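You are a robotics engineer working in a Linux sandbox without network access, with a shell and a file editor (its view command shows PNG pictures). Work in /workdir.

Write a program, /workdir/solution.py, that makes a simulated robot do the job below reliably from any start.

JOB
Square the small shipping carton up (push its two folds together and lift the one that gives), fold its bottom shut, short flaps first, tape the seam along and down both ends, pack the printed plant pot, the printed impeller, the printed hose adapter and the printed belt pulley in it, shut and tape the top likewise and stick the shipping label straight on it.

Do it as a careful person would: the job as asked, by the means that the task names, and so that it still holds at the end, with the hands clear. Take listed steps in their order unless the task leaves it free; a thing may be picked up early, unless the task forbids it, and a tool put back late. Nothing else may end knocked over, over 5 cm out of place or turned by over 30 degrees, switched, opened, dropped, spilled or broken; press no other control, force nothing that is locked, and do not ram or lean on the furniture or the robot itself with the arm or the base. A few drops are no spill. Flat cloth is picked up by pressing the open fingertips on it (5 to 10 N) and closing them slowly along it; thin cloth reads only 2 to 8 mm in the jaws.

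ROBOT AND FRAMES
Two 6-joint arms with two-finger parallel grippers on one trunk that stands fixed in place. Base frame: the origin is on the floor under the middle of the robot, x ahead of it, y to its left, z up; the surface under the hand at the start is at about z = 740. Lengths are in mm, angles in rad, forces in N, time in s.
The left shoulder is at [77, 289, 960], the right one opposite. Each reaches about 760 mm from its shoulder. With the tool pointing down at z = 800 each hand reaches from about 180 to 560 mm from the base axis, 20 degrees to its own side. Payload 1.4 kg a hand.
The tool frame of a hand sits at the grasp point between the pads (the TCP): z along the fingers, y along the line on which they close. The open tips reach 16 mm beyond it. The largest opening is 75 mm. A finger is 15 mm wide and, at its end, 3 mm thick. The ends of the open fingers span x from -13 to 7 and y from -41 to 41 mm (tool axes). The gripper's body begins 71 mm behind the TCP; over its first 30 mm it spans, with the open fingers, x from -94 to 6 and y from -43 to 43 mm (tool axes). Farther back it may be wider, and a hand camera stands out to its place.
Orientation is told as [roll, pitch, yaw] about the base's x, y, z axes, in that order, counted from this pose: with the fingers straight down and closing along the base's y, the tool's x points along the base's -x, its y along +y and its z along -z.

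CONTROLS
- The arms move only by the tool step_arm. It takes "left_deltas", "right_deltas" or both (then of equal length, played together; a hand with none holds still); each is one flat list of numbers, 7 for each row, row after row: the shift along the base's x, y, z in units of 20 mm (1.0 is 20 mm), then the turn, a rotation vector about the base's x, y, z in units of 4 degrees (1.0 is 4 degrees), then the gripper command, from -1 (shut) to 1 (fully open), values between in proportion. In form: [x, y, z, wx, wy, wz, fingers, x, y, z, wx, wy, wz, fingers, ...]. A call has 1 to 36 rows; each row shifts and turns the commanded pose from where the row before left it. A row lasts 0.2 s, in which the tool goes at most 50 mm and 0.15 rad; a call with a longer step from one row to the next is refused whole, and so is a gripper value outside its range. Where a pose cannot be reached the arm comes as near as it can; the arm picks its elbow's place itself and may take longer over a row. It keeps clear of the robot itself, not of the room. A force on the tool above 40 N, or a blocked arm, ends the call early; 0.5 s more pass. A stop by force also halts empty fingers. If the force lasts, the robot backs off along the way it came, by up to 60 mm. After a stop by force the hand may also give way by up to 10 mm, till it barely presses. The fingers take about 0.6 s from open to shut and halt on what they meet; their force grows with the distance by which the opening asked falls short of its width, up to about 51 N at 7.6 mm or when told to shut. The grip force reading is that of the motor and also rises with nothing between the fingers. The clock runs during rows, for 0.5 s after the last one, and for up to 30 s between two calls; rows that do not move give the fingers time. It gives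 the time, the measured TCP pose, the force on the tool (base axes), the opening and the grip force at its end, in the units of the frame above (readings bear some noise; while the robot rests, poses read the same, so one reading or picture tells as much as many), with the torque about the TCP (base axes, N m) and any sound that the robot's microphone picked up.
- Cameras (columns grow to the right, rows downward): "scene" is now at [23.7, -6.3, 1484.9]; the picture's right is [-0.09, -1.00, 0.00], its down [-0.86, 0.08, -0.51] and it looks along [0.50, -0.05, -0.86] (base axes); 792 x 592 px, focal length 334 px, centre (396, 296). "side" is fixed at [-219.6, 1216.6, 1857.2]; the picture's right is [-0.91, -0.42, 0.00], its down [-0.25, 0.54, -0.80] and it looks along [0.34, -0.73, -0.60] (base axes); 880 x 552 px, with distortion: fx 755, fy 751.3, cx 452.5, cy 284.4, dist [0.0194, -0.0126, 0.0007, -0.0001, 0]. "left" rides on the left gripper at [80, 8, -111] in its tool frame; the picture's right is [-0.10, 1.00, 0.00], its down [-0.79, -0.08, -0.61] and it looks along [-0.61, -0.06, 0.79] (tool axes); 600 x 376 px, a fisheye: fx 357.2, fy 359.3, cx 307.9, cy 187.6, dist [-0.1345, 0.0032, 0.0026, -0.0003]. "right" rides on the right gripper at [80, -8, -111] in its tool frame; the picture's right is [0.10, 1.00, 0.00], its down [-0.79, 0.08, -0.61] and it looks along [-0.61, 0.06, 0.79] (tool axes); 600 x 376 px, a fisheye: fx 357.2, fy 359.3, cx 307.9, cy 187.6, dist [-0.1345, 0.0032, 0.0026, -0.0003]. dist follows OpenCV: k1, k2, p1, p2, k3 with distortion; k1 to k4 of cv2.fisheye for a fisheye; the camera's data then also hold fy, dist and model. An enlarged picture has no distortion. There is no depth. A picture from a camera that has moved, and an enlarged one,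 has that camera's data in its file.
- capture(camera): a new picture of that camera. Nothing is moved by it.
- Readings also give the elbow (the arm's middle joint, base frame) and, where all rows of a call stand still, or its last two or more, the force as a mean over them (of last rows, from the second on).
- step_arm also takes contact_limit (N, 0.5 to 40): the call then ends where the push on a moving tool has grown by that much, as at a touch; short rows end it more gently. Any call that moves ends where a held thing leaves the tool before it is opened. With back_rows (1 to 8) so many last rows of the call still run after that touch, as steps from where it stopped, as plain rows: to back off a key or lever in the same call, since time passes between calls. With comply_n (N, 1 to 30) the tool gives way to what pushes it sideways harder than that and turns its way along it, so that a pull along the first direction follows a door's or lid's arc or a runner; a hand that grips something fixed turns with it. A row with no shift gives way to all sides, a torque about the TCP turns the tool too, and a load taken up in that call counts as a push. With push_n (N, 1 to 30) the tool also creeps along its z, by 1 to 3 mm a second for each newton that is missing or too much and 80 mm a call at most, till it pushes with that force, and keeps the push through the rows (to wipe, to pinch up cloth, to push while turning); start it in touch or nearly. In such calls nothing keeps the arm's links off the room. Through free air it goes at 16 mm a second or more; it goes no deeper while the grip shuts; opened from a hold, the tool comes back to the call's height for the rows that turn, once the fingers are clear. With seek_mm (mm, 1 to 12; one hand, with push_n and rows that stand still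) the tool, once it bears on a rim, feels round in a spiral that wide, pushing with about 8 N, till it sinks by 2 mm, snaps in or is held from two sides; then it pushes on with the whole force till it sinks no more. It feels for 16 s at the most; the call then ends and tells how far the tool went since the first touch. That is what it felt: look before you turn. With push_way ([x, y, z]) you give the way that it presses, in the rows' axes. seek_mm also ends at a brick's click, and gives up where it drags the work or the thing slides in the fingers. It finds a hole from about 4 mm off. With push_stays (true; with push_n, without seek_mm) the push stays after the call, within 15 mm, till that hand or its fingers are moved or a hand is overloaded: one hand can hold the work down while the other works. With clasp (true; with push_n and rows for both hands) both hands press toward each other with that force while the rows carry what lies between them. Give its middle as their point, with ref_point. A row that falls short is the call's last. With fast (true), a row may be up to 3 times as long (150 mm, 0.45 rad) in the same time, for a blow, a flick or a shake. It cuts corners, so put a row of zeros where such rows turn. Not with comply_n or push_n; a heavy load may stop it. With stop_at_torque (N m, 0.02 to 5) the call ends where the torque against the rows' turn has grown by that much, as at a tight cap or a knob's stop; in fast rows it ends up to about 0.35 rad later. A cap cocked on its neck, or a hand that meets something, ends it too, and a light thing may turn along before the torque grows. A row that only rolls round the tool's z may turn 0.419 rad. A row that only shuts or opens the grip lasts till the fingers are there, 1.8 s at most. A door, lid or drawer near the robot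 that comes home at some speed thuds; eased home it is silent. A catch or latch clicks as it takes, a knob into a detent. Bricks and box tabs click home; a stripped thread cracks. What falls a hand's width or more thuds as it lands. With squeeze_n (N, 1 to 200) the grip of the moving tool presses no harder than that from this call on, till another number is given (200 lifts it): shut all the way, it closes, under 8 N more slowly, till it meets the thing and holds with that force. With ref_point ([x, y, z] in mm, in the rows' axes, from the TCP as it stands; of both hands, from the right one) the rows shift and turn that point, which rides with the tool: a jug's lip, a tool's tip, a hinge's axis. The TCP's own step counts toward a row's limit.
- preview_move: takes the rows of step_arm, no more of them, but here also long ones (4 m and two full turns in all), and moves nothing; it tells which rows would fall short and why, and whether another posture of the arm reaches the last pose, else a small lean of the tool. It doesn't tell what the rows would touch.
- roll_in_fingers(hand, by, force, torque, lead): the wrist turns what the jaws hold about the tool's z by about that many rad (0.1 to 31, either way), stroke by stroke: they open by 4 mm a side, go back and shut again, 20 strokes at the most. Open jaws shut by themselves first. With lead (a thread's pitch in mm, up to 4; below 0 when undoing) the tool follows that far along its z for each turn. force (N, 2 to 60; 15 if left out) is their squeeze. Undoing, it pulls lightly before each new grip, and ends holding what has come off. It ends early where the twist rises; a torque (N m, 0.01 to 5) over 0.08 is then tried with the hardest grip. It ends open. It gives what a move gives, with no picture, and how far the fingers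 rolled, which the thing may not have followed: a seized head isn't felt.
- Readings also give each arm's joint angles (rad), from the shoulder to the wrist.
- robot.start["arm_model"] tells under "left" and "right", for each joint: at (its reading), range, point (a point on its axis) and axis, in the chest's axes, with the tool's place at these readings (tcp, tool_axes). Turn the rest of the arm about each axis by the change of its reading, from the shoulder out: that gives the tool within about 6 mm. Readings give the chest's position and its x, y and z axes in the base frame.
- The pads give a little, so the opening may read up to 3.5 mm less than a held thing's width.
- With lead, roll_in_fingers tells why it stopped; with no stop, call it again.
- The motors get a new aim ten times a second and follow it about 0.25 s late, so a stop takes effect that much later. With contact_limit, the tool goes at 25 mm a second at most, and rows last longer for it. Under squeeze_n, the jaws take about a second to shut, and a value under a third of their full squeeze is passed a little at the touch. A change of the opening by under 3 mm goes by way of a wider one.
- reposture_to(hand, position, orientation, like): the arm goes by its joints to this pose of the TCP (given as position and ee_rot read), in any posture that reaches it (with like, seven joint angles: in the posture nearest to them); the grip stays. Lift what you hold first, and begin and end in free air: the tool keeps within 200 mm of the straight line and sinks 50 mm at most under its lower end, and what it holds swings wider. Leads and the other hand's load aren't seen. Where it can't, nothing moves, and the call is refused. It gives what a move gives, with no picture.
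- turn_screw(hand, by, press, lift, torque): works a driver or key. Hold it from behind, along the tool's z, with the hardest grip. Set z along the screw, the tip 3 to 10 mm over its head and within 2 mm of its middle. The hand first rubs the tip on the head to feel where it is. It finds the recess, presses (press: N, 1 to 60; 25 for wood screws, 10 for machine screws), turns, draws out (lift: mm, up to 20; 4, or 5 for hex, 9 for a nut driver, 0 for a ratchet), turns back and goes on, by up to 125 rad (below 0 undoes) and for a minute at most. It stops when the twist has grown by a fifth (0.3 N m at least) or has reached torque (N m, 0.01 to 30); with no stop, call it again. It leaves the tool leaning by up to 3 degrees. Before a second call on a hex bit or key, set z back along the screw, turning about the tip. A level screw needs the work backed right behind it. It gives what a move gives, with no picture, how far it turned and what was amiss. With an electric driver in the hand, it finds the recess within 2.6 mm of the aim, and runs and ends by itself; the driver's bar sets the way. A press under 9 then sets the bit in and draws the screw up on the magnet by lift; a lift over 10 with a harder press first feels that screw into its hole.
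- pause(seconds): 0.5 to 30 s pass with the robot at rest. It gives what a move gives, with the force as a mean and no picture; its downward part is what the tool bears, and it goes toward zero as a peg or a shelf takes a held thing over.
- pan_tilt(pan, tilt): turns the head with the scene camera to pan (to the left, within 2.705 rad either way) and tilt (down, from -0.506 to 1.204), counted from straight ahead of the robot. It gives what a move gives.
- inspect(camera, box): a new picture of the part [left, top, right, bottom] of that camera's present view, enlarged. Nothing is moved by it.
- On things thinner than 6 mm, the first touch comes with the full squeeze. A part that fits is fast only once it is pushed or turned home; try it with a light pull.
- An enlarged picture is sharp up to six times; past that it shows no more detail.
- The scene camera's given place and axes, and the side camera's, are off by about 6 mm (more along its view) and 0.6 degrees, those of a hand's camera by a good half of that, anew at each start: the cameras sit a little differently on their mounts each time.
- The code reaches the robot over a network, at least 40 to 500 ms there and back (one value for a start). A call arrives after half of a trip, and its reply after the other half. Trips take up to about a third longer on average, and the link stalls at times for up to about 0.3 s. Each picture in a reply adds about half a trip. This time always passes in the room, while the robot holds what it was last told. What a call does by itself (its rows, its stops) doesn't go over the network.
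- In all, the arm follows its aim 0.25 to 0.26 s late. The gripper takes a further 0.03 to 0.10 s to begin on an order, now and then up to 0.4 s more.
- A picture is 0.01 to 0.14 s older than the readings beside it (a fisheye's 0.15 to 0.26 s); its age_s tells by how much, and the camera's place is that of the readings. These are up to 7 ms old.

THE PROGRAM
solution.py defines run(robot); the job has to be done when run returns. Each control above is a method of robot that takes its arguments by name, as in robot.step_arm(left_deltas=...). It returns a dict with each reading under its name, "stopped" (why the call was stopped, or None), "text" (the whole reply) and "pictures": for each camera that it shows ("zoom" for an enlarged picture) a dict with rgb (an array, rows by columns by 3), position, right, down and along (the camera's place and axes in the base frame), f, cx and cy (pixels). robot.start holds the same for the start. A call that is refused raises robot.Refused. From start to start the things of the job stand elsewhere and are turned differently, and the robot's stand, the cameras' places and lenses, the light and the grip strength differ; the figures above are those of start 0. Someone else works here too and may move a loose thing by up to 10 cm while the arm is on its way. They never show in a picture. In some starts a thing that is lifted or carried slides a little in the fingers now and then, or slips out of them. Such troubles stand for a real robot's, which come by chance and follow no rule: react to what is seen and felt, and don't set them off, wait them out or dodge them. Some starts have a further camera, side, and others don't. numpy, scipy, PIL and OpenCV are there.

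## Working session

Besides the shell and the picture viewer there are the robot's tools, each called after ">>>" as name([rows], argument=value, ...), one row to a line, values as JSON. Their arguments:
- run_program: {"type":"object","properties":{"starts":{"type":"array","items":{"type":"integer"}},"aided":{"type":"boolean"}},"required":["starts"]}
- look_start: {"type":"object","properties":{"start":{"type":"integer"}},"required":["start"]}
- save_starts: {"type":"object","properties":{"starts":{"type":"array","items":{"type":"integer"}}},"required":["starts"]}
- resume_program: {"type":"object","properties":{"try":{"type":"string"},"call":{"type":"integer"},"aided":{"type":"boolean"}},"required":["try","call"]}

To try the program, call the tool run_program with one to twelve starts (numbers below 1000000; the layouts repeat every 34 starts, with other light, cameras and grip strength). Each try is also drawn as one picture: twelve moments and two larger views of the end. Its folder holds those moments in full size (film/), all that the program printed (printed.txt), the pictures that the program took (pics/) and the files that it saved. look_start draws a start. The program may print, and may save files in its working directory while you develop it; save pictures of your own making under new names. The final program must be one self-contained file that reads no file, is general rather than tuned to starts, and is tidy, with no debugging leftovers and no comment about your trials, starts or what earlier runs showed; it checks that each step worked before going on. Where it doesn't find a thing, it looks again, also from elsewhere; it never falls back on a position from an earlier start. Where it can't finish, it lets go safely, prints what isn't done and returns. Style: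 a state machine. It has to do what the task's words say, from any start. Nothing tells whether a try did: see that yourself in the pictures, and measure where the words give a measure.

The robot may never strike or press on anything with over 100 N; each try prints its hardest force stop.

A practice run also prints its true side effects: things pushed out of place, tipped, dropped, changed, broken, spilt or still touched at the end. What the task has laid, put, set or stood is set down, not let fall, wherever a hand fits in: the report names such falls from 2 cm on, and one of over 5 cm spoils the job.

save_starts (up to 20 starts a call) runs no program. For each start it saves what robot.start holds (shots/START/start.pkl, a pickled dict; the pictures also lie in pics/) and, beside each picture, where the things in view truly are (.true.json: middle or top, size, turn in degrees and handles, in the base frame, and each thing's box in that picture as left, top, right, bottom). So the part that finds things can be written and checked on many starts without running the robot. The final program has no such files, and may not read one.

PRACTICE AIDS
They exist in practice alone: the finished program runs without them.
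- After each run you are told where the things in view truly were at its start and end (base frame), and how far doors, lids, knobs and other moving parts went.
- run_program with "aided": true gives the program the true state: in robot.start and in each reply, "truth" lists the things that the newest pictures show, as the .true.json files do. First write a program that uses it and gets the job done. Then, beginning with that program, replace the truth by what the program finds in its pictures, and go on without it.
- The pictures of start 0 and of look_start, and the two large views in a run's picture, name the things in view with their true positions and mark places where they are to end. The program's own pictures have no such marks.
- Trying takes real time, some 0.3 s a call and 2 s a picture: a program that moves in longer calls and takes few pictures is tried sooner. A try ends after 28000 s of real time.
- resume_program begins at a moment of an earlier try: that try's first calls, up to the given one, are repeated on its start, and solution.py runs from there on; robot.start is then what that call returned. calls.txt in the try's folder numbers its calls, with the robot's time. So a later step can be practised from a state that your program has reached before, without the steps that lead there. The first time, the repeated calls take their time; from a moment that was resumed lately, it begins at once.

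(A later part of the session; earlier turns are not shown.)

```bash
cd /workdir; cat src/60_job.py
```

```text
# ---------------------------------------------------------------- the job

STEPS = ("square the carton up", "fold its bottom shut", "tape its bottom", "pack the parts", "fold its top shut", "tape its top",
         "put the tape gun back", "stick the label on")
MOST_VISITS = {"make_room": 8, "turn_over": 10, "pack": 14, "recover": 16}          # 5 for any other state

Carried = namedtuple("Carried", "hand part spot tilt")


def together(aims_of, values):
    """Lists of aims for both hands, one for each value."""
    return {hand: [aims_of(hand, value) for value in values] for hand in HANDS}


class Job:
    """The state machine. A state does one step and returns the name of the next one."""

    def __init__(self, robot):
        self.arms = Arms(robot)
        self.eyes = Eyes(robot, self.arms)
        self.scene = Scene()
        self.plan = self.gun_home = None
        self.state = self.retry = "survey"
        self.visits = Counter()
        self.undone = list(STEPS)
        self.top = UPSIDE_DOWN          # the height of the face that is being shut
        self.hold = None                # how the left hand holds the long flaps down
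        self.grip = None                # how the right hand holds the gun
        self.carried = None             # the part that a hand holds
        self.skew = None                # how the left hand holds the label
        self.fallen_in = None           # a part that left the hand over the carton
        self.packed = []

    def run(self):
        while self.state != "done":
            self.step()
        print("Not done: " + "; ".join(self.undone) if self.undone else "The job is done.")

    def step(self):
        """Runs one state. After trouble the job recovers and goes on at self.retry, by default that same state."""
        state = self.state
        self.visits[state, self.top] += 1
        if self.visits[state, self.top] > MOST_VISITS.get(state, 5):
            state = "give_up"
        if state != "recover":
            self.retry = state
        try:
            self.state = getattr(self, state)()
        except Trouble as trouble:
            print(f"{state}: {trouble}")
            self.state = "recover"

    def finished(self, step):
        self.undone = [other for other in self.undone if other != step]

    # ------------------------------------------------------------ when something goes wrong

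    def recover(self):
        self.let_go()
        for part in PARTS if self.plan else ():
            if part not in self.scene.parts and part not in self.packed:
                self.look_for_lost(part)
        return self.retry

    def give_up(self):
        """Leaves the hands free and the gun where it was found."""
        self.hold = None
        for tidy_up in (self.let_go, self.return_label, self.let_go) + (self.return_gun, self.let_go) * 2 * bool(self.gun_home):
            with suppress(Trouble):
                tidy_up()
        return "done"

    def return_label(self):
        if self.skew is not None:
            over = label_aim(Spot(*self.scene.feeder.at(20)[:2], self.scene.feeder.yaw), LABEL_HEIGHT + 20, self.skew, 35)
            self.travel(left=over.shifted(70 * Z))
            self.arms.move(8, left=over)
            self.skew = self.arms.burden["left"] = None

    def let_go(self):
        """Draws the hands back, puts down what they still hold and brings them to rest."""
        arms = self.arms
        arms.pause(1.5)
        if self.grip and arms.width("right") < 10:
            self.grip = arms.burden["right"] = None
        if self.carried and arms.width(self.carried.hand) < 10:
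            self.fallen_in = self.carried.part if self.over_carton(arms.pose(self.carried.hand).tip, 10) else None
            self.carried = arms.burden[self.carried.hand] = None
        if self.skew is not None and arms.width("left") < .12:
            self.skew = arms.burden["left"] = None
        hands = ("right",) if self.hold else HANDS
        if self.hold:
            arms.move(8, left=self.hold)
        for hand in hands:
            with suppress(Trouble):
                self.draw_back(hand)
        if self.grip:
            self.lay_gun(self.plan.parking)
        if self.carried:
            self.stand_part(self.carried.spot)
        for hand in hands:
            self.rest(hand)
            arms.resync(hand)

    def draw_back(self, hand):
        """Frees the fingers of a sheet that they pinch, or lifts the hand off the work and out of the carton."""
        arms, here = self.arms, self.arms.pose(hand)
        if norm(here.position - rest_aim(hand).position) < 40:
            return
        if not arms.burden[hand] and arms.opening[hand] == SHUT and .12 < arms.width(hand) < 6:
            arms.move(8, **{hand: here})
            arms.fingers(hand, 22)
            arms.move(15, **{hand: here.back(70)})
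        else:
            rim = TABLE + self.scene.carton_size[1][2] if self.over_carton(here.tip, -5) else TABLE
            arms.move(12, **{hand: [here.back(10), here.back(10).shifted(max(45, rim + 35 - here.tip[2]) * Z)]})

    def look_for_lost(self, part):
        """A part that has left the hand is on the table, or in the carton if it was over that."""
        try:
            self.look_for_part(part)
        except Trouble:
            if part != self.fallen_in:
                raise
        if self.retry == "pack" and (part not in self.scene.parts or self.over_carton(self.scene.parts[part].origin, 20)):
            self.scene.parts.pop(part, None)
            self.packed.append(part)

    def over_carton(self, point, margin):
        carton = self.scene.carton
        return carton is not None and (np.abs((point - carton.origin) @ carton.axes)[:2] < vec(END, FLANK) + margin).all()

    # ------------------------------------------------------------ moving and looking

    def travel(self, without=None, speed=36, **goals):
        if clearance(Sweep(goals.items()).spheres, self.scene.fixed_boxes()) < -6:
            raise Trouble("something stands where the hand is to go")
        table = [table_box(self.scene.bench)] if self.scene.bench else []
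        self.arms.travel(self.scene.boxes(without) + table, speed, **goals)

    def rest(self, *hands):
        self.travel(**{hand: rest_aim(hand) for hand in hands})

    def search(self, what, finder):
        """Looks for a thing from straight ahead, then with the head turned, then from the resting hands."""
        found = finder(self.eyes.overview())
        for pan in () if found else (-.45, .45, 0):
            view = self.eyes.view(self.eyes.picture(pan, 1.05))
            found = found or finder(view)
        for hand in HANDS:
            if not found and not self.arms.burden[hand] and self.arms.pose(hand).position[2] > 1150:
                found = finder(self.eyes.from_hand(hand))
        if not found:
            raise Trouble(f"the {what} was not found")
        return found

    def look_for_gun(self):
        rough = self.search("tape gun", lambda view: find_gun(view, self.scene.bench))
        self.scene.gun = find_gun(self.eyes.close_up(rough.at(0, 0, 30), 260), self.scene.bench) or rough

    def without_gun(self, view):
        """Strikes the gun out of a view, since it has the colours of the carton and of a part."""
        view.hide([box.corners() for box in gun_boxes(self.scene.gun)] if self.scene.gun else [])
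        return view

    def look_for_part(self, part, view=None):
        def finder(view):
            return find_part(self.without_gun(view), part, self.scene.bench)

        self.scene.parts[part] = view and finder(view) or self.search(part.name, finder)

    def look_for_label(self):
        bench = self.scene.bench
        label = find_label(self.eyes.close_up(bench.at(270, 150, 60), 330), bench) or self.search("label", lambda view: find_label(view, bench))
        self.scene.feeder = Spot(*label.at(-LABEL_AHEAD)[:2], label.yaw)
        return label

    def carton_view(self, height=80):
        """A close-up of the carton, with other things of its colours struck out."""
        view = self.eyes.close_up(self.scene.carton.at(0, 0, height), 320)
        view.hide(board_pictures(self.scene.board, 16) if self.scene.board else [])
        return self.without_gun(view)

    def look_at_carton(self, shape, *extra, least=.75):
        """Updates the carton's spot and gives the shape's extra values."""
        view = self.carton_view()
        spot, values, quality = fit_carton(view, self.scene.carton, shape, extra)
        if quality < .88 or spot.off(self.scene.carton)[0] > 20:
            spot, values, quality = max((spot, values, quality), fit_carton(view, self.scene.carton, shape, extra, 100), key=lambda fit: fit[2])
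        if quality < least:
            raise Trouble("the carton does not look as it should")
        self.scene.carton = spot
        return values

    # ------------------------------------------------------------ getting ready

    def survey(self):
        scene = self.scene
        self.travel(**{hand: rest_aim(hand).opened(SHUT) for hand in HANDS})
        view = self.eyes.calibrate()
        scene.bench = find_bench(view) or self.search("table", find_bench)
        scene.carton = find_flat(view, scene.bench) or self.search("carton", lambda other: find_flat(other, scene.bench))
        self.look_for_gun()
        self.look_for_label()
        for part in PARTS:
            self.look_for_part(part, view)
        view.hide([scene.carton.put(corners(FLAT_LOW, FLAT_HIGH))])
        scene.board = find_board(view, scene.bench)
        self.plan = Plan(scene)
        return "make_room"

    def make_room(self):
        """Sets aside the parts that stand where the work is to be done."""
        for part in PARTS:
            self.set_aside(part)
        return "fetch_gun"

    def set_aside(self, part):
        """Moves a part to a better spot, if it needs one."""
        hand, spot = self.plan.better_spot(part)
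        if spot:
            self.pick(hand, part, TILTS)
            self.stand_part(spot)
            self.rest(hand)

    def stand_part(self, spot):
        """Stands the part that is carried on the table."""
        hand, part, _, tilt = self.carried
        way, _, _ = best_grasp(hand, part, spot, (tilt,), self.scene.boxes())
        self.travel(**{hand: part_aim(part, spot, way, tilt, 60)})
        self.set_down(hand, part_aim(part, spot, way, tilt, 10))
        self.scene.parts[part] = spot
        self.arms.move(**{hand: part_aim(part, spot, way, tilt, 75)})

    def reach_round(self, hand, aim_of, spot, refine, thing):
        """Brings the open fingers round a thing, by the hand's camera and by the feel of the table.

        aim_of(spot) is the grip on it. Gives that grip as it turned out, or None where the thing is not at the spot.
        """
        arms = self.arms
        self.travel(**{hand: aim_of(spot).shifted(66 * Z)})
        seen = refine(self.eyes.from_hand(hand), spot, None)
        if seen and 15 < seen.off(spot)[0] < 45:
            spot = seen
            self.travel(thing, **{hand: aim_of(spot).shifted(66 * Z)})
            seen = refine(self.eyes.from_hand(hand), spot, None)
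        if not seen or seen.off(spot)[0] > 15:
            return None
        spot = Spot(*(spot.origin + .6 * (seen.origin - spot.origin - arms.beyond(hand, arms.aim[hand])))[:2], spot.yaw)
        grip = aim_of(spot)
        low = grip.shifted((TABLE + 14 - grip.tip[2]) * Z)
        arms.move(15, **{hand: [low.shifted(40 * Z), low.shifted(10 * Z)]})
        height = 14 - arms.touch(**{hand: (low, -Z)})[hand] - 7 * abs(grip.axes[2, 0])
        arms.move(**{hand: grip.shifted((height + 5) * Z)})
        seen = refine(self.eyes.from_hand(hand), spot, height)
        if not seen or seen.off(spot)[0] > 25:
            arms.move(15, **{hand: low.shifted(60 * Z)})
            return None
        grip = aim_of(seen).shifted((height + 3) * Z)
        arms.move(8, **{hand: grip})
        arms.settle(hand)
        return grip

    def pick(self, hand, part, tilts):
        """Picks a part up, with the tool leaning by one of the tilts."""
        arms, scene, spot = self.arms, self.scene, self.scene.parts[part]
        way, tilt, _ = best_grasp(hand, part, spot, tilts, scene.boxes(part))
        try:
            grip = self.reach_round(hand, lambda at: part_aim(part, at, way, tilt, opening=WIDE), spot,
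                                    lambda view, at, height: refine_part(view, part, at, height), part)
        finally:
            del scene.parts[part]
        if not grip:
            raise Trouble(f"the {part.name} was not under the hand")
        self.carried, arms.burden[hand] = Carried(hand, part, spot, tilt), part_burden(part, tilt)
        arms.fingers(hand, SHUT, 22)
        arms.move(15, **{hand: grip.shifted(70 * Z).opened(SHUT)})
        self.check_carried()

    def check_carried(self):
        if self.arms.width(self.carried.hand) < 10:
            raise Trouble(f"the {self.carried.part.name} is not in the hand")

    def set_down(self, hand, aim):
        """Lowers a part from just above till it stands, and lets go."""
        arms = self.arms
        arms.move(12, **{hand: aim.shifted(8 * Z)})
        depth = arms.touch(**{hand: (aim, -Z)})[hand]
        arms.move(**{hand: aim.shifted((1 - depth) * Z)})
        self.check_carried()
        self.carried = arms.burden[hand] = None
        arms.fingers(hand, min(WIDE, arms.width(hand) + 12))

    def fetch_gun(self):
        """Lays the gun down near by, turned so that it can be taken up the way in which it works."""
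        self.look_for_gun()
        self.carry_gun(self.plan.parking)
        return "align"

    def carry_gun(self, spot):
        self.take_gun(best_gun_grip([self.scene.gun, spot], self.scene.boxes("gun")))
        self.lay_gun(spot)
        self.rest("right")

    def take_gun(self, grip):
        arms, scene = self.arms, self.scene
        aim = self.reach_round("right", lambda spot: gun_grip_aim(spot, grip, 0, 60), scene.gun, refine_gun, "gun")
        if not aim:
            raise Trouble("the tape gun was not under the hand")
        if not 17 < arms.fingers("right", SHUT) < 27:
            arms.fingers("right", 60)
            raise Trouble("the tape gun was not gripped")
        self.gun_home = self.gun_home or scene.gun
        self.grip, arms.burden["right"], scene.gun = grip, gun_burden(grip), None
        arms.move(10, right=aim.shifted(75 * Z).opened(SHUT))

    def lay_gun(self, spot):
        arms = self.arms
        self.travel(speed=26, right=gun_grip_aim(spot, self.grip, 70))
        arms.move(12, right=gun_grip_aim(spot, self.grip, 15))
        arms.move(5, right=gun_grip_aim(spot, self.grip, 0))
        arms.burden["right"] = None
        arms.move(5, right=gun_grip_aim(spot, self.grip, -1))
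        arms.fingers("right", 56)
        arms.move(18, right=gun_grip_aim(spot, self.grip, 80))
        self.grip, self.scene.gun = None, spot

    def look_for_flat(self):
< truncated lines 329-540 >
...ar))
        if not 1.2 < arms.fingers("left", SHUT) < 6:
            arms.fingers("left", 40)
            arms.move(15, left=arms.aim["left"].back(70))
            raise Trouble("the far flap was not gripped")
        self.draw_carton(start, goal, far)
        self.look_at_open_carton(90)
        carton = self.scene.carton
        pinch = pinch_aim(goal, top, far)

        def folding(hand, angle):
            push = near_flap_aim(carton, top, angle, 0, np.interp(angle, (0, 80, 90), (1, 6, 10)))
            force, at = push.loads[0]
            return push if hand == "right" else pinch.pushing(-(force @ carton.across) * carton.across, at).pushing(-5 * Z, carton.at(30))

        self.travel(right=near_flap_aim(carton, top, 0, 40))
        self.fold_near_flap(folding, carton, far)
        most = next((angle for angle in (76, 70, 64) if Sweep([("left", pinch_aim(carton, top, angle))]).cost([]) < 150), 58)
        self.retry = "refold_long_flaps"
        arms.move(8, 4, left=[pinch_aim(carton, top, angle, 0, 5) for angle in steps(0, most, 13)])
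        arms.pause(4)
        free = most - 31
        arms.move(8, 4, left=[pinch_aim(carton, top, most - 16, 0, 3), pinch_aim(carton, top, free)])
        arms.fingers("left", 22)
        arms.move(15, left=pinch_aim(carton, top, free).back(75))
        return self.hold_long_flaps(free - 8)

    def fold_near_flap(self, folding, carton, far):
        """Where a short flap that has risen again is in the near flap's way, the carton goes back to have that folded."""
        arms = self.arms
        for angles in (range(0, 51, 10), range(60, 91, 10)):
            arms.move(8, 4, **together(folding, angles))
            if norm(arms.beyond("right", arms.aim["right"])) > 21:
                self.retry = "fold_short_flaps"
                arms.move(12, left=pinch_aim(carton, self.top, far), right=arms.pose("right").back(50))
                self.rest("right")
                self.draw_carton(carton, self.plan.square_on.turned(5, self.plan.square_on.origin), far)
                raise Trouble("the near flap did not go down")

    def hold_long_flaps(self, far):
        """Presses the far flap down from an angle; the left fingers then span the seam, and relieve the right hand."""
        arms, carton, top = self.arms, self.scene.carton, self.top
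        self.scene.carton_size = (vec(-END, -FLANK, 0), vec(END, FLANK, top + 60))
        over = straddle_aim(carton, top, far, 8)
        self.travel(left=over.shifted(45 * Z))
        arms.move(12, left=over)
        arms.move(6, left=[straddle_aim(carton, top, angle, 0, np.interp(angle, (far, 90), (1, 7))) for angle in steps(far, 90, 9)])
        off = near_flap_aim(carton, top, 90)
        arms.move(8, left=straddle_aim(carton, top).pushing(-20 * Z), right=off.shifted(4 * Z))
        if not -16 < arms.beyond("left", arms.aim["left"])[2] < 14:
            raise Trouble("the long flaps did not go down")
        arms.move(right=off.shifted(12 * Z).back(60))
        self.scene.carton_size, self.hold = (vec(-END, -FLANK, 0), vec(END, FLANK, top)), arms.aim["left"]
        self.rest("right")
        self.finished("fold its bottom shut" if top == UPSIDE_DOWN else "fold its top shut")
        return "tape"

    def refold_long_flaps(self):
        """Presses the long flaps down again after the hands have had to let go of them."""
        far, = self.look_at_carton(lambda angle: standing_shape(self.top, (90, 90, 70, angle)), 60)
        if far < 28:
            return "fold_long_flaps"
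        self.scene.carton_size = (vec(-END, -FLANK, 0), vec(END, FLANK, self.top + 60))
        self.travel(right=near_flap_aim(self.scene.carton, self.top, 20, 40))
        self.arms.move(8, 4, right=[near_flap_aim(self.scene.carton, self.top, angle, 0, angle / 18) for angle in range(20, 91, 10)])
        return self.hold_long_flaps(min(far, 70) - 8)

    def look_at_shut_carton(self):
        self.look_at_carton(lambda: standing_shape(self.top))
        return self.scene.carton

    def tape(self):
        """Rolls the tape up the right end, along the seam and down the left end, and cuts it."""
        arms, top = self.arms, self.top
        carton = self.look_at_shut_carton()
        t, hold = carton.along, self.hold
        self.look_for_gun()
        self.take_gun(REVERSED_GRIP)
        grip = self.grip

        def roller(along, up, pitch, force=0 * Z):
            return roller_aim(carton, grip, along, top + up, pitch, force)

        def press(force, stages, **left):
            """Rolls from stage to stage, and takes the place where the roller bears at each as its true one."""
            nonlocal grip
            arms.sounds.clear()
            for stage in stages:
                for _ in range(2):
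                    aim = roller(*stage, force)
                    arms.move(6, 4, right=aim, **left)
                    error = arms.beyond("right", aim, aim.loads[0][1]) @ unit(force) * unit(force)
                    grip = grip._replace(position=grip.position + error @ aim.axes @ grip.axes.T)
                    if norm(error) < 6:
                        break
                if norm(error) > 14:
                    raise Trouble("the roller did not bear on the carton")
            if not any("rip" in sound for sound in arms.sounds):
                raise Trouble("no tape came off the roll")

        self.travel(speed=26, right=roller(-160, -52, -15))
        arms.pause(.5)
        grip = refine_grip(self.eyes.close_up(carton.at(-170, 0, top + 20), 220), arms.pose("right"), grip) or grip
        arms.move(8, right=roller(-135, -52, -15))
        press(7 * t, [(-125, -52, -15), (-125, -17, -15)], left=hold.pushing(-4 * t))
        arms.move(6, right=roller(-135, -17, -15), left=hold)
        arms.move(8, right=[roller(-135, 22, -15), roller(-104, 20, -15)])
        press(-9 * Z, [(-104, 12, -15), (-41, 12, -15)])
        self.hold, self.retry = None, "refold_long_flaps"
        arms.move(10, left=[hold.free(), hold.free().shifted(68 * Z + 40 * t)])
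        self.rest("left")
        press(-9 * Z, [(25, 12, 5), (65, 12, 28), (99, 12, 48)])
        pitch = 45 + top / 10
        arms.move(8, right=[roller(99, 12, 48), roller(101, 28, 50), roller(138, 24, 55), roller(140, -15, pitch)])
        self.travel(left=steady_aim(carton, top + 12).back(30))
        depth = arms.touch(left=(steady_aim(carton, top + 3), -Z))["left"]
        steady = steady_aim(carton, top + 3 - depth, 15)
        arms.move(8, left=steady, right=roller(133, -15, pitch))
        press(-7 * t, [(125, -15, pitch), (125, -58, pitch - 5)], left=steady.pushing(3.5 * t))
        self.retry = "check_tape"
        arms.move(6, right=roller(141, -50, pitch - 5), left=steady)
        arms.move(15, left=[steady.free(), steady.shifted(12 * Z).back(40)])
        self.rest("left")
        arms.move(10, right=[roller(150, -20, 50), roller(160, 60, 35)])
        self.lay_gun(self.plan.parking)
        self.rest("right")
        return "check_tape"

    def check_tape(self):
        self.retry = "refold_long_flaps"
        carton = self.look_at_shut_carton()
        if taped_share(self.carton_view(), carton, self.top) < .8:
            raise Trouble("the tape does not cover the seam")
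        self.finished("tape its bottom" if self.top == UPSIDE_DOWN else "tape its top")
        return "turn_over" if self.top == UPSIDE_DOWN else "return_gun"

    def turn_over(self):
        """Brings the carton round to where both hands can take it, and turns it by quarters till it is open at the top."""
        scene, goal = self.scene, self.plan.square_on
        scene.carton, name = find_posture(self.carton_view(), scene.carton, 168, 168)
        low, high, quarter = POSTURES[name]
        scene.carton_size, shape = (low, high), [corners(low, high)]
        self.look_at_carton(lambda: shape)
        if name == "open":
            self.top = UPRIGHT
            return "spread_flaps"
        if scene.carton.off(goal)[0] > 40 or scene.carton.off(goal)[1] > 12:
            self.slide(goal, slide_aim, high[2], shape)
        else:
            self.carry_carton(quarter, shape)
        return "turn_over"

    # ------------------------------------------------------------ packing

    def spread_flaps(self):
        """Folds the short top flaps outward, to let the hands in."""
        arms = self.arms
        shape, _, _ = self.face_open_carton(0)
        carton = self.scene.carton
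        self.travel(**{hand: spread_aim(hand, carton, 0, 22, 0, 120) for hand in HANDS})
        self.check_carton(shape)
        arms.move(12, **{hand: spread_aim(hand, carton, 0, 22) for hand in HANDS})
        arms.move(8, **together(lambda hand, angle: spread_aim(hand, carton, angle, 0, .8 + angle / 12), (0, 12, 24, 36)))
        arms.pause(4)
        arms.move(12, **together(lambda hand, stage: spread_aim(hand, carton, *stage), [(20,), (5,), (0, 10, 0, 120)]))
        self.scene.carton_size = (vec(-END - 20, -FLANK, 0), vec(END + 20, FLANK, UPRIGHT + FLAP))
        self.rest(*HANDS)
        return "pack"

    def pack(self):
        """Stands the next part on the carton's floor."""
        arms, part = self.arms, next((part for part in PARTS if part not in self.packed), None)
        if not part:
            self.finished("pack the parts")
            return "fold_short_flaps"
        hand, slot = part.hand, SLOTS[part]
        shape, near, far = self.face_open_carton(-SPREAD)
        carton = self.scene.carton
        if best_grasp(hand, part, self.scene.parts[part], (slot.tilt,), self.scene.boxes(part))[2] > 500:
            self.set_aside(part)
        self.pick(hand, part, (slot.tilt,))
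        middle = FLAP * (sin(near) - sin(far)) / 2
        way_in = [slot_aim(part, carton, slot.entry, middle, height) for height in (200, 120, 75)]
        self.travel(speed=28, **{hand: way_in[0]})
        arms.settle(hand)
        self.check_carton(shape)
        self.check_carried()
        arms.move(12, **{hand: way_in[1:] + [slot_aim(part, carton, slot.entry, 0, slot.height + 8), slot_aim(part, carton, slot.along, slot.across, slot.height)]})
        self.set_down(hand, slot_aim(part, carton, slot.along, slot.across, 10))
        self.packed.append(part)
        clear = [slot_aim(part, carton, slot.along, .85 * slot.across, 42), slot_aim(part, carton, slot.entry, .3 * slot.across, 66)]
        arms.move(15, **{hand: clear + way_in[::-1]})
        self.rest(hand)
        return "pack"

    # ------------------------------------------------------------ finishing

    def return_gun(self):
        self.look_for_gun()
        distance, angle = self.scene.gun.off(self.gun_home or self.scene.gun)
        if distance < 22 and angle < 14:
            self.finished("put the tape gun back")
            return "fetch_label"
        self.carry_gun(self.gun_home)
        return "return_gun"

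    def fetch_label(self):
        """Pinches the label's free end and peels it off its feeder."""
        arms, label = self.arms, self.look_for_label()
        skew, tilt = best_label_grip(label, self.scene.boxes("feeder"))
        for depth in (16, 23, 30):
            grip = label_aim(label, LABEL_HEIGHT, skew, tilt, depth)
            self.travel(left=grip.back(depth + 28).opened(36))
            arms.settle("left")
            arms.move(8, left=arms.aim["left"].shifted((depth + 28) * grip.axes[:, 2]))
            if arms.fingers("left", SHUT) > .15:
                break
            arms.fingers("left", 36)
            arms.move(10, left=grip.back(depth + 28))
        else:
            raise Trouble("the label was not gripped")
        arms.move(6, left=[grip.shifted(back * label.along + up * Z) for back, up in ((18, 8), (60, 32), (85, 85))])
        self.skew, self.retry, arms.burden["left"] = skew, "stick_label", label_burden(skew)
        arms.move(12, left=grip.shifted(85 * label.along + 130 * Z))
        return "stick_label"

    def stick_label(self):
        """Checks how the label hangs, lays it on the carton, and presses it on from its far end as the left hand lets go."""
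        if self.skew is None:
            return "fetch_label"
        arms, carton, skew = self.arms, self.look_at_shut_carton(), self.skew

        def holding(spot, height, back=0, tilt=35):
            return label_aim(Spot(*spot.at(back)[:2], spot.yaw), UPRIGHT + height, skew, tilt)

        shown = Spot(*self.eyes.camera.on_level(self.eyes.camera.pixels(carton.at(0, 0, UPRIGHT)), TABLE + UPRIGHT + 65)[:2], carton.yaw)
        self.travel(speed=22, left=holding(shown, 85, 0, 5))
        self.check_carton(standing_shape(UPRIGHT))
        seen = refine_label(self.eyes.close_up(carton.at(0, 0, UPRIGHT), 170), carton, shown, 86, 5)
        if not seen:
            raise Trouble("the label is not in the hand")
        goal = label_goal(carton)
        askew = wrap(seen.yaw - shown.yaw)
        held = Spot(*(goal.origin + shown.origin - seen.origin)[:2], goal.yaw).turned(np.clip(askew, -1.5, 1.5) - askew, goal.origin)
        arms.move(10, 4, left=[holding(held, 110, 0, 20), holding(held, 100)])
        arms.move(5, left=holding(held, 19))
        self.skew, arms.burden["left"], self.retry = None, None, "smooth_label"
        label = self.look_at_label() or goal
        with suppress(Trouble):
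            self.travel(right=smoothing_aim(label, -38, UPRIGHT + 40))
            self.smooth(label, -38, 8)
        arms.fingers("left", 8)
        arms.move(4, left=[holding(held, *stage) for stage in ((21, 12), (33, 22, 40), (48, 32, 45), (68, 42, 50), (103, 50, 55))])
        self.rest("left")
        arms.move(10, right=[arms.aim["right"].free(), arms.aim["right"].free().shifted(35 * Z)])
        return "smooth_label"

    def look_at_label(self):
        carton = self.scene.carton
        return refine_label(self.eyes.close_up(carton.at(0, 0, UPRIGHT), 170), carton, label_goal(carton))

    def smooth_label(self):
        arms = self.arms
        self.rest("right")
        self.look_at_carton(lambda: standing_shape(UPRIGHT), least=.6)
        label = self.look_at_label()
        if not label:
            raise Trouble("the label is not on the carton")
        self.travel(right=smoothing_aim(label, 0, UPRIGHT + 35))
        for along in (0, 38):
            arms.move(10, right=smoothing_aim(label, along, UPRIGHT + 30))
            self.smooth(label, along, 7)
            arms.move(10, right=[arms.aim["right"].free(), arms.aim["right"].free().shifted(35 * Z)])
        self.rest("right")
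        label = self.look_at_label()
        if not label:
            raise Trouble("the label did not stay on the carton")
        if label.off(self.scene.carton)[1] < 8:
            self.finished("stick the label on")
        return "done"

    def smooth(self, label, along, force):
        height = UPRIGHT + 4 - self.arms.touch(right=(smoothing_aim(label, along, UPRIGHT + 4), -Z))["right"]
        self.arms.move(8, right=smoothing_aim(label, along, height, force))


def run(robot):
    Job(robot).run()
```

```bash
cd /workdir; sed -n 325,545p src/60_job.py
```

```text
        arms.move(18, right=gun_grip_aim(spot, self.grip, 80))
        self.grip, self.scene.gun = None, spot

    def look_for_flat(self):
        self.scene.carton = self.search("flat carton", lambda view: find_flat(view, self.scene.bench))
        self.scene.carton_size = (FLAT_LOW, FLAT_HIGH)
        return self.scene.carton

    def slide(self, goal, aim_of, height, shape):
        """Slides the carton over the table, under a fingertip of each hand."""
        arms, start = self.arms, self.scene.carton
        self.travel(**{hand: aim_of(hand, start, height + 35) for hand in HANDS})
        self.check_carton(shape)
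        depths = arms.touch(**{hand: (aim_of(hand, start, height + 2), -Z) for hand in HANDS})

        def dragging(hand, share):
            aim, ahead = (aim_of(hand, start.towards(goal, s), height + 2 - depths[hand]) for s in (share, share + .01))
            return aim.pushing(-5 * Z + (2.2 * unit(ahead.tip - aim.tip) if share else 0))

        arms.move(8, **together(dragging, np.linspace(0, 1, 2 + int(start.off(goal)[1] / 8))))
        self.scene.carton = goal
        arms.move(12, **together(lambda hand, lift: aim_of(hand, goal, height + lift), (4, 40)))
        self.rest(*HANDS)

    def align(self):
        """Slides the flat carton to where it can be squared."""
        flat, goal = self.look_for_flat(), self.plan.squaring
        distance, angle = flat.off(goal)
        if self.plan.squaring_cost(flat) < self.plan.squaring_cost(goal) + 100 * self.visits["align", self.top] or distance < 8 and angle < 3:
            return "square"
        self.slide(goal, drag_aim, 10, [corners(FLAT_LOW, FLAT_HIGH)])
        return "align"

    def check_carton(self, bodies):
        """Makes sure, with the hands already near, that the carton is still where it was seen."""
        view, carton = self.carton_view(40), self.scene.carton
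        here, _, quality = fit_carton(view, carton, lambda: bodies)
        if quality < .85:
            here = max((here, _, quality), fit_carton(view, carton, lambda: bodies, (), 100), key=lambda fit: fit[2])[0]
        distance, angle = here.off(carton)
        if distance > 16 or angle > 8:
            self.scene.carton = here
            raise Trouble("the carton has been moved")

    # ------------------------------------------------------------ squaring and turning the carton

    def pin(self, flat):
        """Wedges the left fingertips in between the near flaps, while the right ones keep the carton from sliding."""
        arms = self.arms
        depths = arms.touch(left=(pin_aim(flat, -108, 18), -Z), right=(hold_aim(flat, 18), -Z))
        upper, hold = 18 - depths["left"], hold_aim(flat, 18 - depths["right"]).pushing(-15 * Z)
        for below in (6, 8, 4.5, 9):
            arms.move(10, left=[pin_aim(flat, -112, upper + 14), pin_aim(flat, -148, upper + 10), pin_aim(flat, -148, upper - below + 1)], right=[hold] * 3)
            error = arms.beyond("left", pin_aim(flat, -148, upper - below))[2]
            arms.move(4, left=pin_aim(flat, -117, upper - below - .5 * error))
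            across = (arms.pose("left").tip - flat.origin) @ flat.across
            arms.move(4, left=pin_aim(flat, across, upper - 8).pushing(3 * flat.across - 10 * Z))
            if 6.5 < TABLE + upper - arms.pose("left").tip[2] < 13:
                return pin_aim(flat, across, upper - 8)
            arms.move(10, left=pin_aim(flat, -148, upper + 10))
        raise Trouble("the fingertips did not get in between the flaps")

    def square(self):
        """Pins the lower wall by its flap, and feels for the fold that gives."""
        arms, flat, self.retry = self.arms, self.scene.carton, "align"
        self.travel(left=pin_aim(flat, -108, 45), right=hold_aim(flat, 45))
        self.check_carton([corners(FLAT_LOW, FLAT_HIGH)])
        pin = self.pin(flat).pushing(3 * flat.across - 15 * Z)
        arms.move(left=[pin] * 2, right=[hold_aim(flat, 45), fold_aim(flat, 0, 170, 40)])
        height = 9 - arms.touch(right=(fold_aim(flat, 0, 167, 6), -Z))["right"]
        arms.move(8, right=fold_aim(flat, 0, 165, height))
        depth = arms.touch(right=(fold_aim(flat, 0, 156, height), flat.along))["right"]
        stages = [(angle, 152 - angle / 18) for angle in (0, 0, 5, 10, 20, 35, 50, 70, 90, 105, 120, 135, 137)]
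        return self.raise_fold(pin, Spot(*flat.at(depth - 4)[:2], flat.yaw), height, stages, 8)

    def raise_fold(self, pin, flat, height, stages, seconds):
        """Pushes the end wall up, by (angle, radius), and holds it well past square, since it springs back."""
        arms, radius, self.retry = self.arms, stages[-1][1], "stand_up"

        def raising(hand, stage):
            angle = stage[0]
            way = np.interp(angle, (15, 50), (1, sin(angle))) * (flat.along - .38 * flat.across) + min(0, cos(angle)) * Z
            push = np.interp(angle, (10, 45, 120, 135), (7, 2.5, 2.5, 3.5)) * way
            return pin.pushing(-.8 * level(push)) if hand == "left" else fold_aim(flat, *stage, height).pushing(push)

        self.scene.carton_size = (vec(-END, -TUBE, 0), vec(END, TUBE, 2 * FLANK))
        arms.move(7, **together(raising, stages))
        arms.pause(seconds)
        arms.move(12, left=[pin] * 5, right=[fold_aim(flat, angle, radius + 5, height) for angle in (125, 110, 95, 80)] + [fold_aim(flat, 62, 177, height)])
        arms.move(15, left=[pin.free().shifted(10 * Z), pin_aim(flat, -144, 42)], right=[fold_aim(flat, 55, 190)] * 2)
        self.rest(*HANDS)
        return "stand_up"

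    def look_at_lying_carton(self):
        """Gives the angle at which its end walls stand."""
        view = self.carton_view()
        fits = [fit_carton(view, self.scene.carton, lambda angle: [lying_shape(angle)], [skew], 50) for skew in (10, 50, 90)]
        spot, (skew,), quality = max(fits, key=lambda fit: fit[2])
        if quality < .75:
            raise Trouble("the carton does not look as it should")
        self.scene.carton = spot
        return skew

    def square_again(self):
        """Pins the carton that stands open but leans, and pushes it past square once more."""
        arms, skew, self.retry = self.arms, self.look_at_lying_carton(), "stand_up"
        flat = self.scene.carton
        self.travel(left=pin_aim(flat, -144, 42), right=fold_aim(flat, skew - 20, 175))
        arms.move(12, left=pin_aim(flat, -112, 22), right=fold_aim(flat, skew - 15, 125))
        height = 8 - arms.touch(left=(pin_aim(flat, -112, 8), -Z))["left"]
        pin = pin_aim(flat, -112, height).pushing(3 * flat.across - 15 * Z)
        return self.raise_fold(pin, flat, 3, [(angle, 125) for angle in (skew - 12, *steps(skew - 12, 138, 15))], min(10, 92 - skew))

    def clasp(self, quarter, share, shape):
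        """Brings both hands up against the end walls. Gives how high each finds the carton, and the gap to the walls."""
        arms, carton, rise = self.arms, self.scene.carton, dict.fromkeys(HANDS, -20 * share)

        def beside(hand, lift, gap):
            return clasp_aim(hand, carton, quarter, share, lift + rise[hand], gap)

        if quarter.limp or share:
            self.travel(**{hand: beside(hand, 25, 24) for hand in HANDS})
            self.check_carton(shape)
        else:
            self.travel(**{hand: feeling_aim(hand, carton, quarter, 40) for hand in HANDS})
            self.check_carton(shape)
            rise = {hand: -depth for hand, depth in arms.touch(**{hand: (feeling_aim(hand, carton, quarter, 4), -Z) for hand in HANDS}).items()}
            arms.move(15, **{hand: [feeling_aim(hand, carton, quarter, 18 + rise[hand]), beside(hand, quarter.above + 20, 24)] for hand in HANDS})
        arms.move(15, **{hand: beside(hand, 0, 22) for hand in HANDS})
        return rise, 2 - sum(arms.touch(**{hand: (beside(hand, 0, 2), -SIDE[hand] * carton.along) for hand in HANDS}).values()) / 2

    def carry_carton(self, quarter, shape, turned=0):
        """Takes the carton between both hands, swings its near side up unless it is turned already, and leaves it square on.

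        A limp carton is brought a little past square at the end.
        """
        arms, start, goal = self.arms, self.scene.carton, self.plan.square_on
        rise, gap = self.clasp(quarter, turned, shape)

        def carrying(hand, stage):
            share, lift = stage
            aim = clasp_aim(hand, start.towards(goal, min(1, 1.6 * share)), quarter, max(turned, share), rise[hand] + lift * (1 - turned), gap, 5)
            return aim.shifted(quarter.limp * SIDE[hand] * 22 * share ** 4 * goal.across)

        self.scene.carton_size = (vec(-END, -TUBE, 0), vec(END, TUBE, 2 * TUBE))
        arms.move(9, 4, **together(carrying, [(0, 0), (0, 17)] + [(share, 20) for share in steps(0, 1, .17)]))
        arms.move(5, **together(carrying, [(1, -4)]))
        self.scene.carton = goal
        arms.move(10, **together(lambda hand, away: arms.aim[hand].free().shifted(SIDE[hand] * away * goal.along + away / 2 * Z), (0, 28)))
        self.rest(*HANDS)

    def stand_up(self):
        """Stands the squared carton on one of its open ends."""
        self.scene.carton, posture = find_posture(self.carton_view(), self.scene.carton, 204, 204)
        if posture == "open":
            self.scene.carton_size = (vec(-END, -FLANK, 0), vec(END, FLANK, 2 * TUBE))
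            skew, = self.look_at_carton(lambda angle: [tube_shape(angle)], 90)
            if abs(skew - 90) < 7:
                self.finished("square the carton up")
                return "fold_short_flaps"
            self.carry_carton(STAND_UP, [tube_shape(skew)], 1)
            return "stand_up"
        skew = self.look_at_lying_carton()
        if skew < 80:
            return "align" if skew < 15 else "square_again"
        self.carry_carton(STAND_UP, [lying_shape(skew)])
        return "stand_up"

    def look_at_open_carton(self, short):
        """Gives the shape of the standing carton, whose short flaps are folded in by an angle, and its long flaps' angles."""
        near, far = self.look_at_carton(lambda *long: standing_shape(self.top, (short, short, *long)), 0, 0)
        return standing_shape(self.top, (short, short, near, far)), near, far

    def face_open_carton(self, short):
        """As look_at_open_carton, but shoves the carton back first if it has strayed from its station."""
        seen = self.look_at_open_carton(short)
        start, goal = self.scene.carton, self.plan.square_on
        if start.off(goal)[0] < 42 and start.off(goal)[1] < 14:
            return seen
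        self.carry_carton(STAND_UP if self.top == UPSIDE_DOWN else SET_UPRIGHT, seen[0], 1)
        return self.look_at_open_carton(short)

    # ------------------------------------------------------------ shutting a face

    def fold_short_flaps(self):
        """Folds both short flaps in, well past level, since they spring back."""
        arms, top = self.arms, self.top
        first, last = 0 if top == UPSIDE_DOWN else -15, 165
        shape, _, _ = self.face_open_carton(first)
        carton = self.scene.carton
        self.travel(**{hand: short_flap_aim(hand, carton, top, first, 35) for hand in HANDS})
        self.check_carton(shape)
        arms.move(10, **together(lambda hand, angle: short_flap_aim(hand, carton, top, angle, 0, 1.5 + angle / 66), range(first, last + 1, 15)))
        if max(norm(arms.beyond(hand, arms.aim[hand])) for hand in HANDS) > 22:
            raise Trouble("the short flaps did not go down")
        arms.pause(8 if top == UPSIDE_DOWN else 15)
        arms.move(15, **together(lambda hand, angle: short_flap_aim(hand, carton, top, angle), range(last - 15, 59, -15)))
        arms.move(**{hand: short_flap_aim(hand, carton, top, 45, 50) for hand in HANDS})
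        self.rest(*HANDS)
        return "fold_long_flaps"

    def draw_carton(self, start, goal, far):
        """Draws the open carton over the table by its far flap, which the left hand pinches."""
        self.arms.move(10, 3, left=[pinch_aim(start.towards(goal, share), self.top, far, 4, -1) for share in np.linspace(0, 1, 6)]
                       + [pinch_aim(goal, self.top, far)])
        self.scene.carton = goal

    def fold_long_flaps(self):
        """Draws the carton round by its far flap, folds both long flaps and leaves the left hand holding them down."""
        arms, top, goal = self.arms, self.top, self.plan.taping
        shape, _, far = self.look_at_open_carton(90)
        start = self.scene.carton
        start = start.turned(max(0, SQUARE_ON + 2 - start.yaw), start.at(80, FLANK))
        self.travel(left=pinch_aim(start, top, far, opening=50).back(70))
        self.check_carton(shape)
        arms.move(15, left=pinch_aim(start, top, far))
        if not 1.2 < arms.fingers("left", SHUT) < 6:
            arms.fingers("left", 40)
            arms.move(15, left=arms.aim["left"].back(70))
            raise Trouble("the far flap was not gripped")
        self.draw_carton(start, goal, far)
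```

```bash
cd /workdir; cat src/40_poses.py
```

```text
# ---------------------------------------------------------------- the poses of each manoeuvre

SQUARE_ON, ASLANT = 90.0, 135.0           # the seam's heading for two-handed work, and for taping
SPREAD = 12                               # how far the short top flaps stand out for packing


def outward(hand, point):
    """The level direction from a shoulder to a point."""
    return unit(level(point - (60, 300 * SIDE[hand], 0)))


def from_above(hand, point, least_tilt):
    """The shut fingertips at a point, with the tool leaning away from its shoulder, the more the farther off that is."""
    way, tilt = outward(hand, point), (norm(level(point - (60, 300 * SIDE[hand], 0))) - 330) / 6
    return fingertip(point, axes(leaning(way, float(np.clip(tilt, least_tilt, 46))), -way), SHUT)


def drag_aim(hand, flat, height):
    return from_above(hand, flat.at(70 if hand == "left" else -190, 0, height), 5)


def pin_aim(flat, across, height):
    """The left fingertips, which slip in between the near flaps and hold the lower one down."""
    way = heading(flat.yaw - 107)
    return fingertip(flat.at(-20, across, height), axes(leaning(way, 33), cross(Z, way)), SHUT)


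def hold_aim(flat, height):
    """The right fingertips on the far flaps, opposite the left ones."""
    return from_above("right", flat.at(-15, 88, height), 30)


def fold_aim(flat, angle, radius=150, height=3):
    """The right fingertips on the fold that gives, with the end wall raised to an angle."""
    lean = .3 + .25 * float(np.clip((angle - 60) / 40, 0, 1))
    tool = axes(.1 * flat.across + lean * flat.along - (1.02 - .4 * lean) * Z, -flat.across)
    return fingertip(flat.at(-112 - radius * cos(angle), -30, height + radius * sin(angle)), tool, SHUT)


# A quarter turn about the seam's direction, near side up. From the middle of the walls, as the carton is before: how far it
# reaches down, up and away from the robot, and where the fingertips go (away, up). With both ends open it is limp, and
# would fold flat between shut fingertips; open ones keep its walls upright. Once it is stiff it may swing between shut
# ones, which take less room, and so these take it on the near side of its centre of gravity.
Quarter = namedtuple("Quarter", "below above beyond axle limp")
STAND_UP = Quarter(FLANK, FLANK, TUBE, (0, 22), True)
LAY_DOWN = Quarter(TUBE, UPSIDE_DOWN - TUBE, FLANK, (-52, 4), False)
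SET_UPRIGHT = Quarter(FLANK, FLANK, WALL / 2 + 3, (-38, 0), False)

# The ways in which the carton with the taped bottom can be: the box that it fills, and the turn that it needs next.
Posture = namedtuple("Posture", "low high quarter")
POSTURES = {"upside down": Posture((-END, -FLANK, 0), (END, FLANK, UPSIDE_DOWN), LAY_DOWN),
            "lying": Posture((-END, -WALL / 2 - 4, 0), (END, TUBE, 2 * FLANK), SET_UPRIGHT),
            "backwards": Posture((-END, -TUBE, 0), (END, WALL / 2 + 4, 2 * FLANK), STAND_UP),
            "open": Posture((-END, -FLANK, 0), (END, FLANK, UPRIGHT + FLAP), None)}


def clasp_aim(hand, carton, quarter, share, lift=0, gap=0, force=0):
    """The fingertips on an end wall, part of the way through a quarter turn."""
    inward, turn = -SIDE[hand] * carton.along, rot(carton.along, 90 * share)
    slant, tilt, roll = (51, 56 - 80 * share, 0) if quarter.limp else (47, 50 - 60 * share, 55 - 25 * share)
    tool = axes(cos(slant) * leaning(carton.across, tilt) + sin(slant) * inward, inward) @ rot(Z, SIDE[hand] * roll)
    height = quarter.beyond * sin(90 * share) + quarter.below * cos(90 * share) + lift
    point = carton.at(SIDE[hand] * (END + gap), 0, height) + turn @ (quarter.axle[0] * carton.across + quarter.axle[1] * Z)
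    return fingertip(point, tool, 62 if quarter.limp else SHUT).pushing(force * inward)


def feeling_aim(hand, carton, quarter, height):
    """The fingertips, turned much as for a clasp, over the carton's upper side."""
    point = carton.at(SIDE[hand] * (END - 42), quarter.axle[0] / 2, quarter.below + quarter.above + height)
    return fingertip(point, clasp_aim(hand, carton, quarter, .3).axes, SHUT)


def slide_aim(hand, carton, height):
    """The shut fingertips on the squared carton's upper side, to slide it about."""
    return from_above(hand, carton.at(SIDE[hand] * 88, 0, height), 32)


def short_flap_aim(hand, carton, top, angle, gap=0, force=0, radius=50):
    out = SIDE[hand] * carton.along
    up_the_flap, off_the_flap = cos(angle) * Z - sin(angle) * out, cos(angle) * out + sin(angle) * Z
    point = carton.at(SIDE[hand] * 108.5, 0, top - 8) + radius * up_the_flap + (6 + gap) * off_the_flap
    tilt = float(np.interp(angle, (0, 75, 115, 165), (50, 25, 25, 8)))
    return fingertip(point, axes(leaning(-out, tilt), out), SHUT).pushing(-force * off_the_flap)


def spread_aim(hand, carton, angle, gap=0, force=0, radius=55):
    """The shut fingertips inside a short top flap, which is folded out by an angle."""
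    out = SIDE[hand] * carton.along
    up_the_flap, onto_the_flap = cos(angle) * Z + sin(angle) * out, cos(angle) * out - sin(angle) * Z
    point = carton.at(SIDE[hand] * 108.5, 0, UPRIGHT - 8) + radius * up_the_flap - (6 + gap) * onto_the_flap
    return fingertip(point, axes(leaning(carton.across, 12), -carton.across), SHUT).pushing(force * onto_the_flap)


def pinch_aim(carton, top, angle=0, lift=0, down=0, opening=None):
    """The left fingers round the end of the far long flap, which is folded in by an angle."""
    t, n = carton.along, carton.across
    up_the_flap = cos(angle) * Z - sin(angle) * n
    tool = axes(-sin(62) * t - cos(62) * up_the_flap, cos(62) * t - sin(62) * up_the_flap)
    aim = Aim(carton.at(80, 74.5, top - 4 + lift) + 50 * up_the_flap, tool, (), opening)
    return aim.pushing(-down * Z, carton.at(30))


def near_flap_aim(carton, top, angle, gap=0, force=0):
    n = carton.across
    up_the_flap, off_the_flap = cos(angle) * Z + sin(angle) * n, sin(angle) * Z - cos(angle) * n
    point = carton.at(-35, -74.5, top - 4) + np.interp(angle, (30, 70), (52, 58)) * up_the_flap + (4 + gap) * off_the_flap
    return fingertip(point, axes(leaning(n, 55 - angle / 3) + .25 * carton.along, -n), SHUT).pushing(-force * off_the_flap)


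def straddle_aim(carton, top, angle=90, gap=0, force=0):
    """The left fingertips, one over each long flap; the far flap is folded in by an angle."""
    n = carton.across
    up_the_flap, off_the_flap = cos(angle) * Z - sin(angle) * n, sin(angle) * Z + cos(angle) * n
    point = carton.at(70, 74.5, top - 4) + 46 * up_the_flap + (5 + gap) * off_the_flap
    return fingertip(point - 31 * n, axes(leaning(-carton.along, 27), -Z), 60).pushing(-force * off_the_flap, point)


def steady_aim(carton, top, force=0):
    """The left fingertips on the top beside the seam, clear of the tape gun at the left end."""
    way = heading(carton.yaw - 220)
    return fingertip(carton.at(18, 30, top), axes(leaning(way, 55), -way) @ rot(Z, -10), SHUT).pushing(-force * Z)


# A grip on the tape gun's handle: the tool's pose in the gun's frame. The gun is fetched by a plain one and
# works by the reversed one, with the hand's camera towards the roll.
PLAIN_GRIPS = {tilt: Aim(vec(-80, -17, -4), axes(leaning(X, tilt), -X)) for tilt in (0, 12, 24, 36)}
REVERSED_GRIP = Aim(vec(-42, -17, -4), axes(leaning(X, 10), X))


def gun_grip_aim(gun, grip, lift=0, opening=None):
    return Aim(gun.put(grip.position + (GUN_HALF + lift) * Z), gun.axes @ grip.axes, (), opening)


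def gun_burden(grip):
    spheres = np.column_stack([(GUN_SPHERES[:, :3] - grip.position) @ grip.axes, GUN_SPHERES[:, 3]])
    return Burden(spheres, 5.0, (vec(25, -5, -3) - grip.position) @ grip.axes)


def roller_aim(carton, grip, along, height, pitch, force=np.zeros(3), across=0):
    """The hand's pose that puts the roller's axis square across the seam; at pitch 0 the gun points straight down."""
    t = carton.along
    x, y = leaning(-t, pitch), -leaning(t, 90 - pitch)
    gun = np.column_stack([x, y, cross(x, y)])
    point = carton.at(along, across, height)
    return Aim(point + gun @ (grip.position - ROLLER), gun @ grip.axes).pushing(force, point)


def part_aim(part, spot, way, tilt, height=0, opening=None):
    """The fingers round a part, the tool leaning along a way with its camera trailing."""
    return Aim(spot.at(0, 0, height + part.grip + TIP * cos(tilt)), axes(leaning(way, tilt), -way), (), opening)


def part_burden(part, tilt):
    radius, height = part_size(part)
    down = vec(sin(tilt), 0, cos(tilt))
    return Burden(np.r_[down * (part.grip + TIP * cos(tilt) - height / 2), radius + 3][None], 0, np.zeros(3))


TILTS = (8, 20, 35, 47)                   # at more than the last, the hand's camera would meet the table

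# Where each part goes in the carton, how far the tool leans so that the hand fits in, where the hand enters, and at
# what height it moves aside. The places are a little too far out: the hand then nudges the carton, and so is at its wall.
Slot = namedtuple("Slot", "along across tilt entry height")
SLOTS = {IMPELLER: Slot(-84, 24, 40, -60, 26), PULLEY: Slot(84, -24, 40, 61, 26),
         ADAPTER: Slot(33, 25, 14, 25, 42), POT: Slot(-26, -25, 11, -19, 52)}
FLOOR = 7.0


def slot_aim(part, carton, along, across, height):
    """The hand with a part, so high over the carton's floor. High up it leans more, which lengthens its reach."""
    tilt = max(SLOTS[part].tilt, np.interp(height, (75, 120, 200), (11, 24, 38)))
    return part_aim(part, Spot(*carton.at(along, across)[:2], 0), -SIDE[part.hand] * carton.along, tilt, FLOOR + height)


def label_goal(carton):
    return Spot(*carton.at(0, -18)[:2], carton.yaw)


def label_aim(label, height, skew, tilt, depth=13, opening=None):
    """The left fingers above and below the label's free end, at an angle to its length; the label dips by the tilt."""
    way = heading(label.yaw + 180 + skew)
    tool = rot(label.across, tilt) @ axes(way, cross(Z, way))
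    return fingertip(label.at(LABEL_LENGTH / 2, 0, height) + depth * way, tool, opening)


def label_burden(skew):
    return Burden(np.r_[rot(Y, -skew) @ vec(0, 0, 45), 50][None], 0, np.zeros(3))


def smoothing_aim(label, along, height, force=0):
    """The right fingertips on the label's middle line."""
    way = heading(label.yaw - 50)
    return fingertip(label.at(along, 0, height), axes(leaning(way, 35), -way), SHUT).pushing(-force * Z)
```

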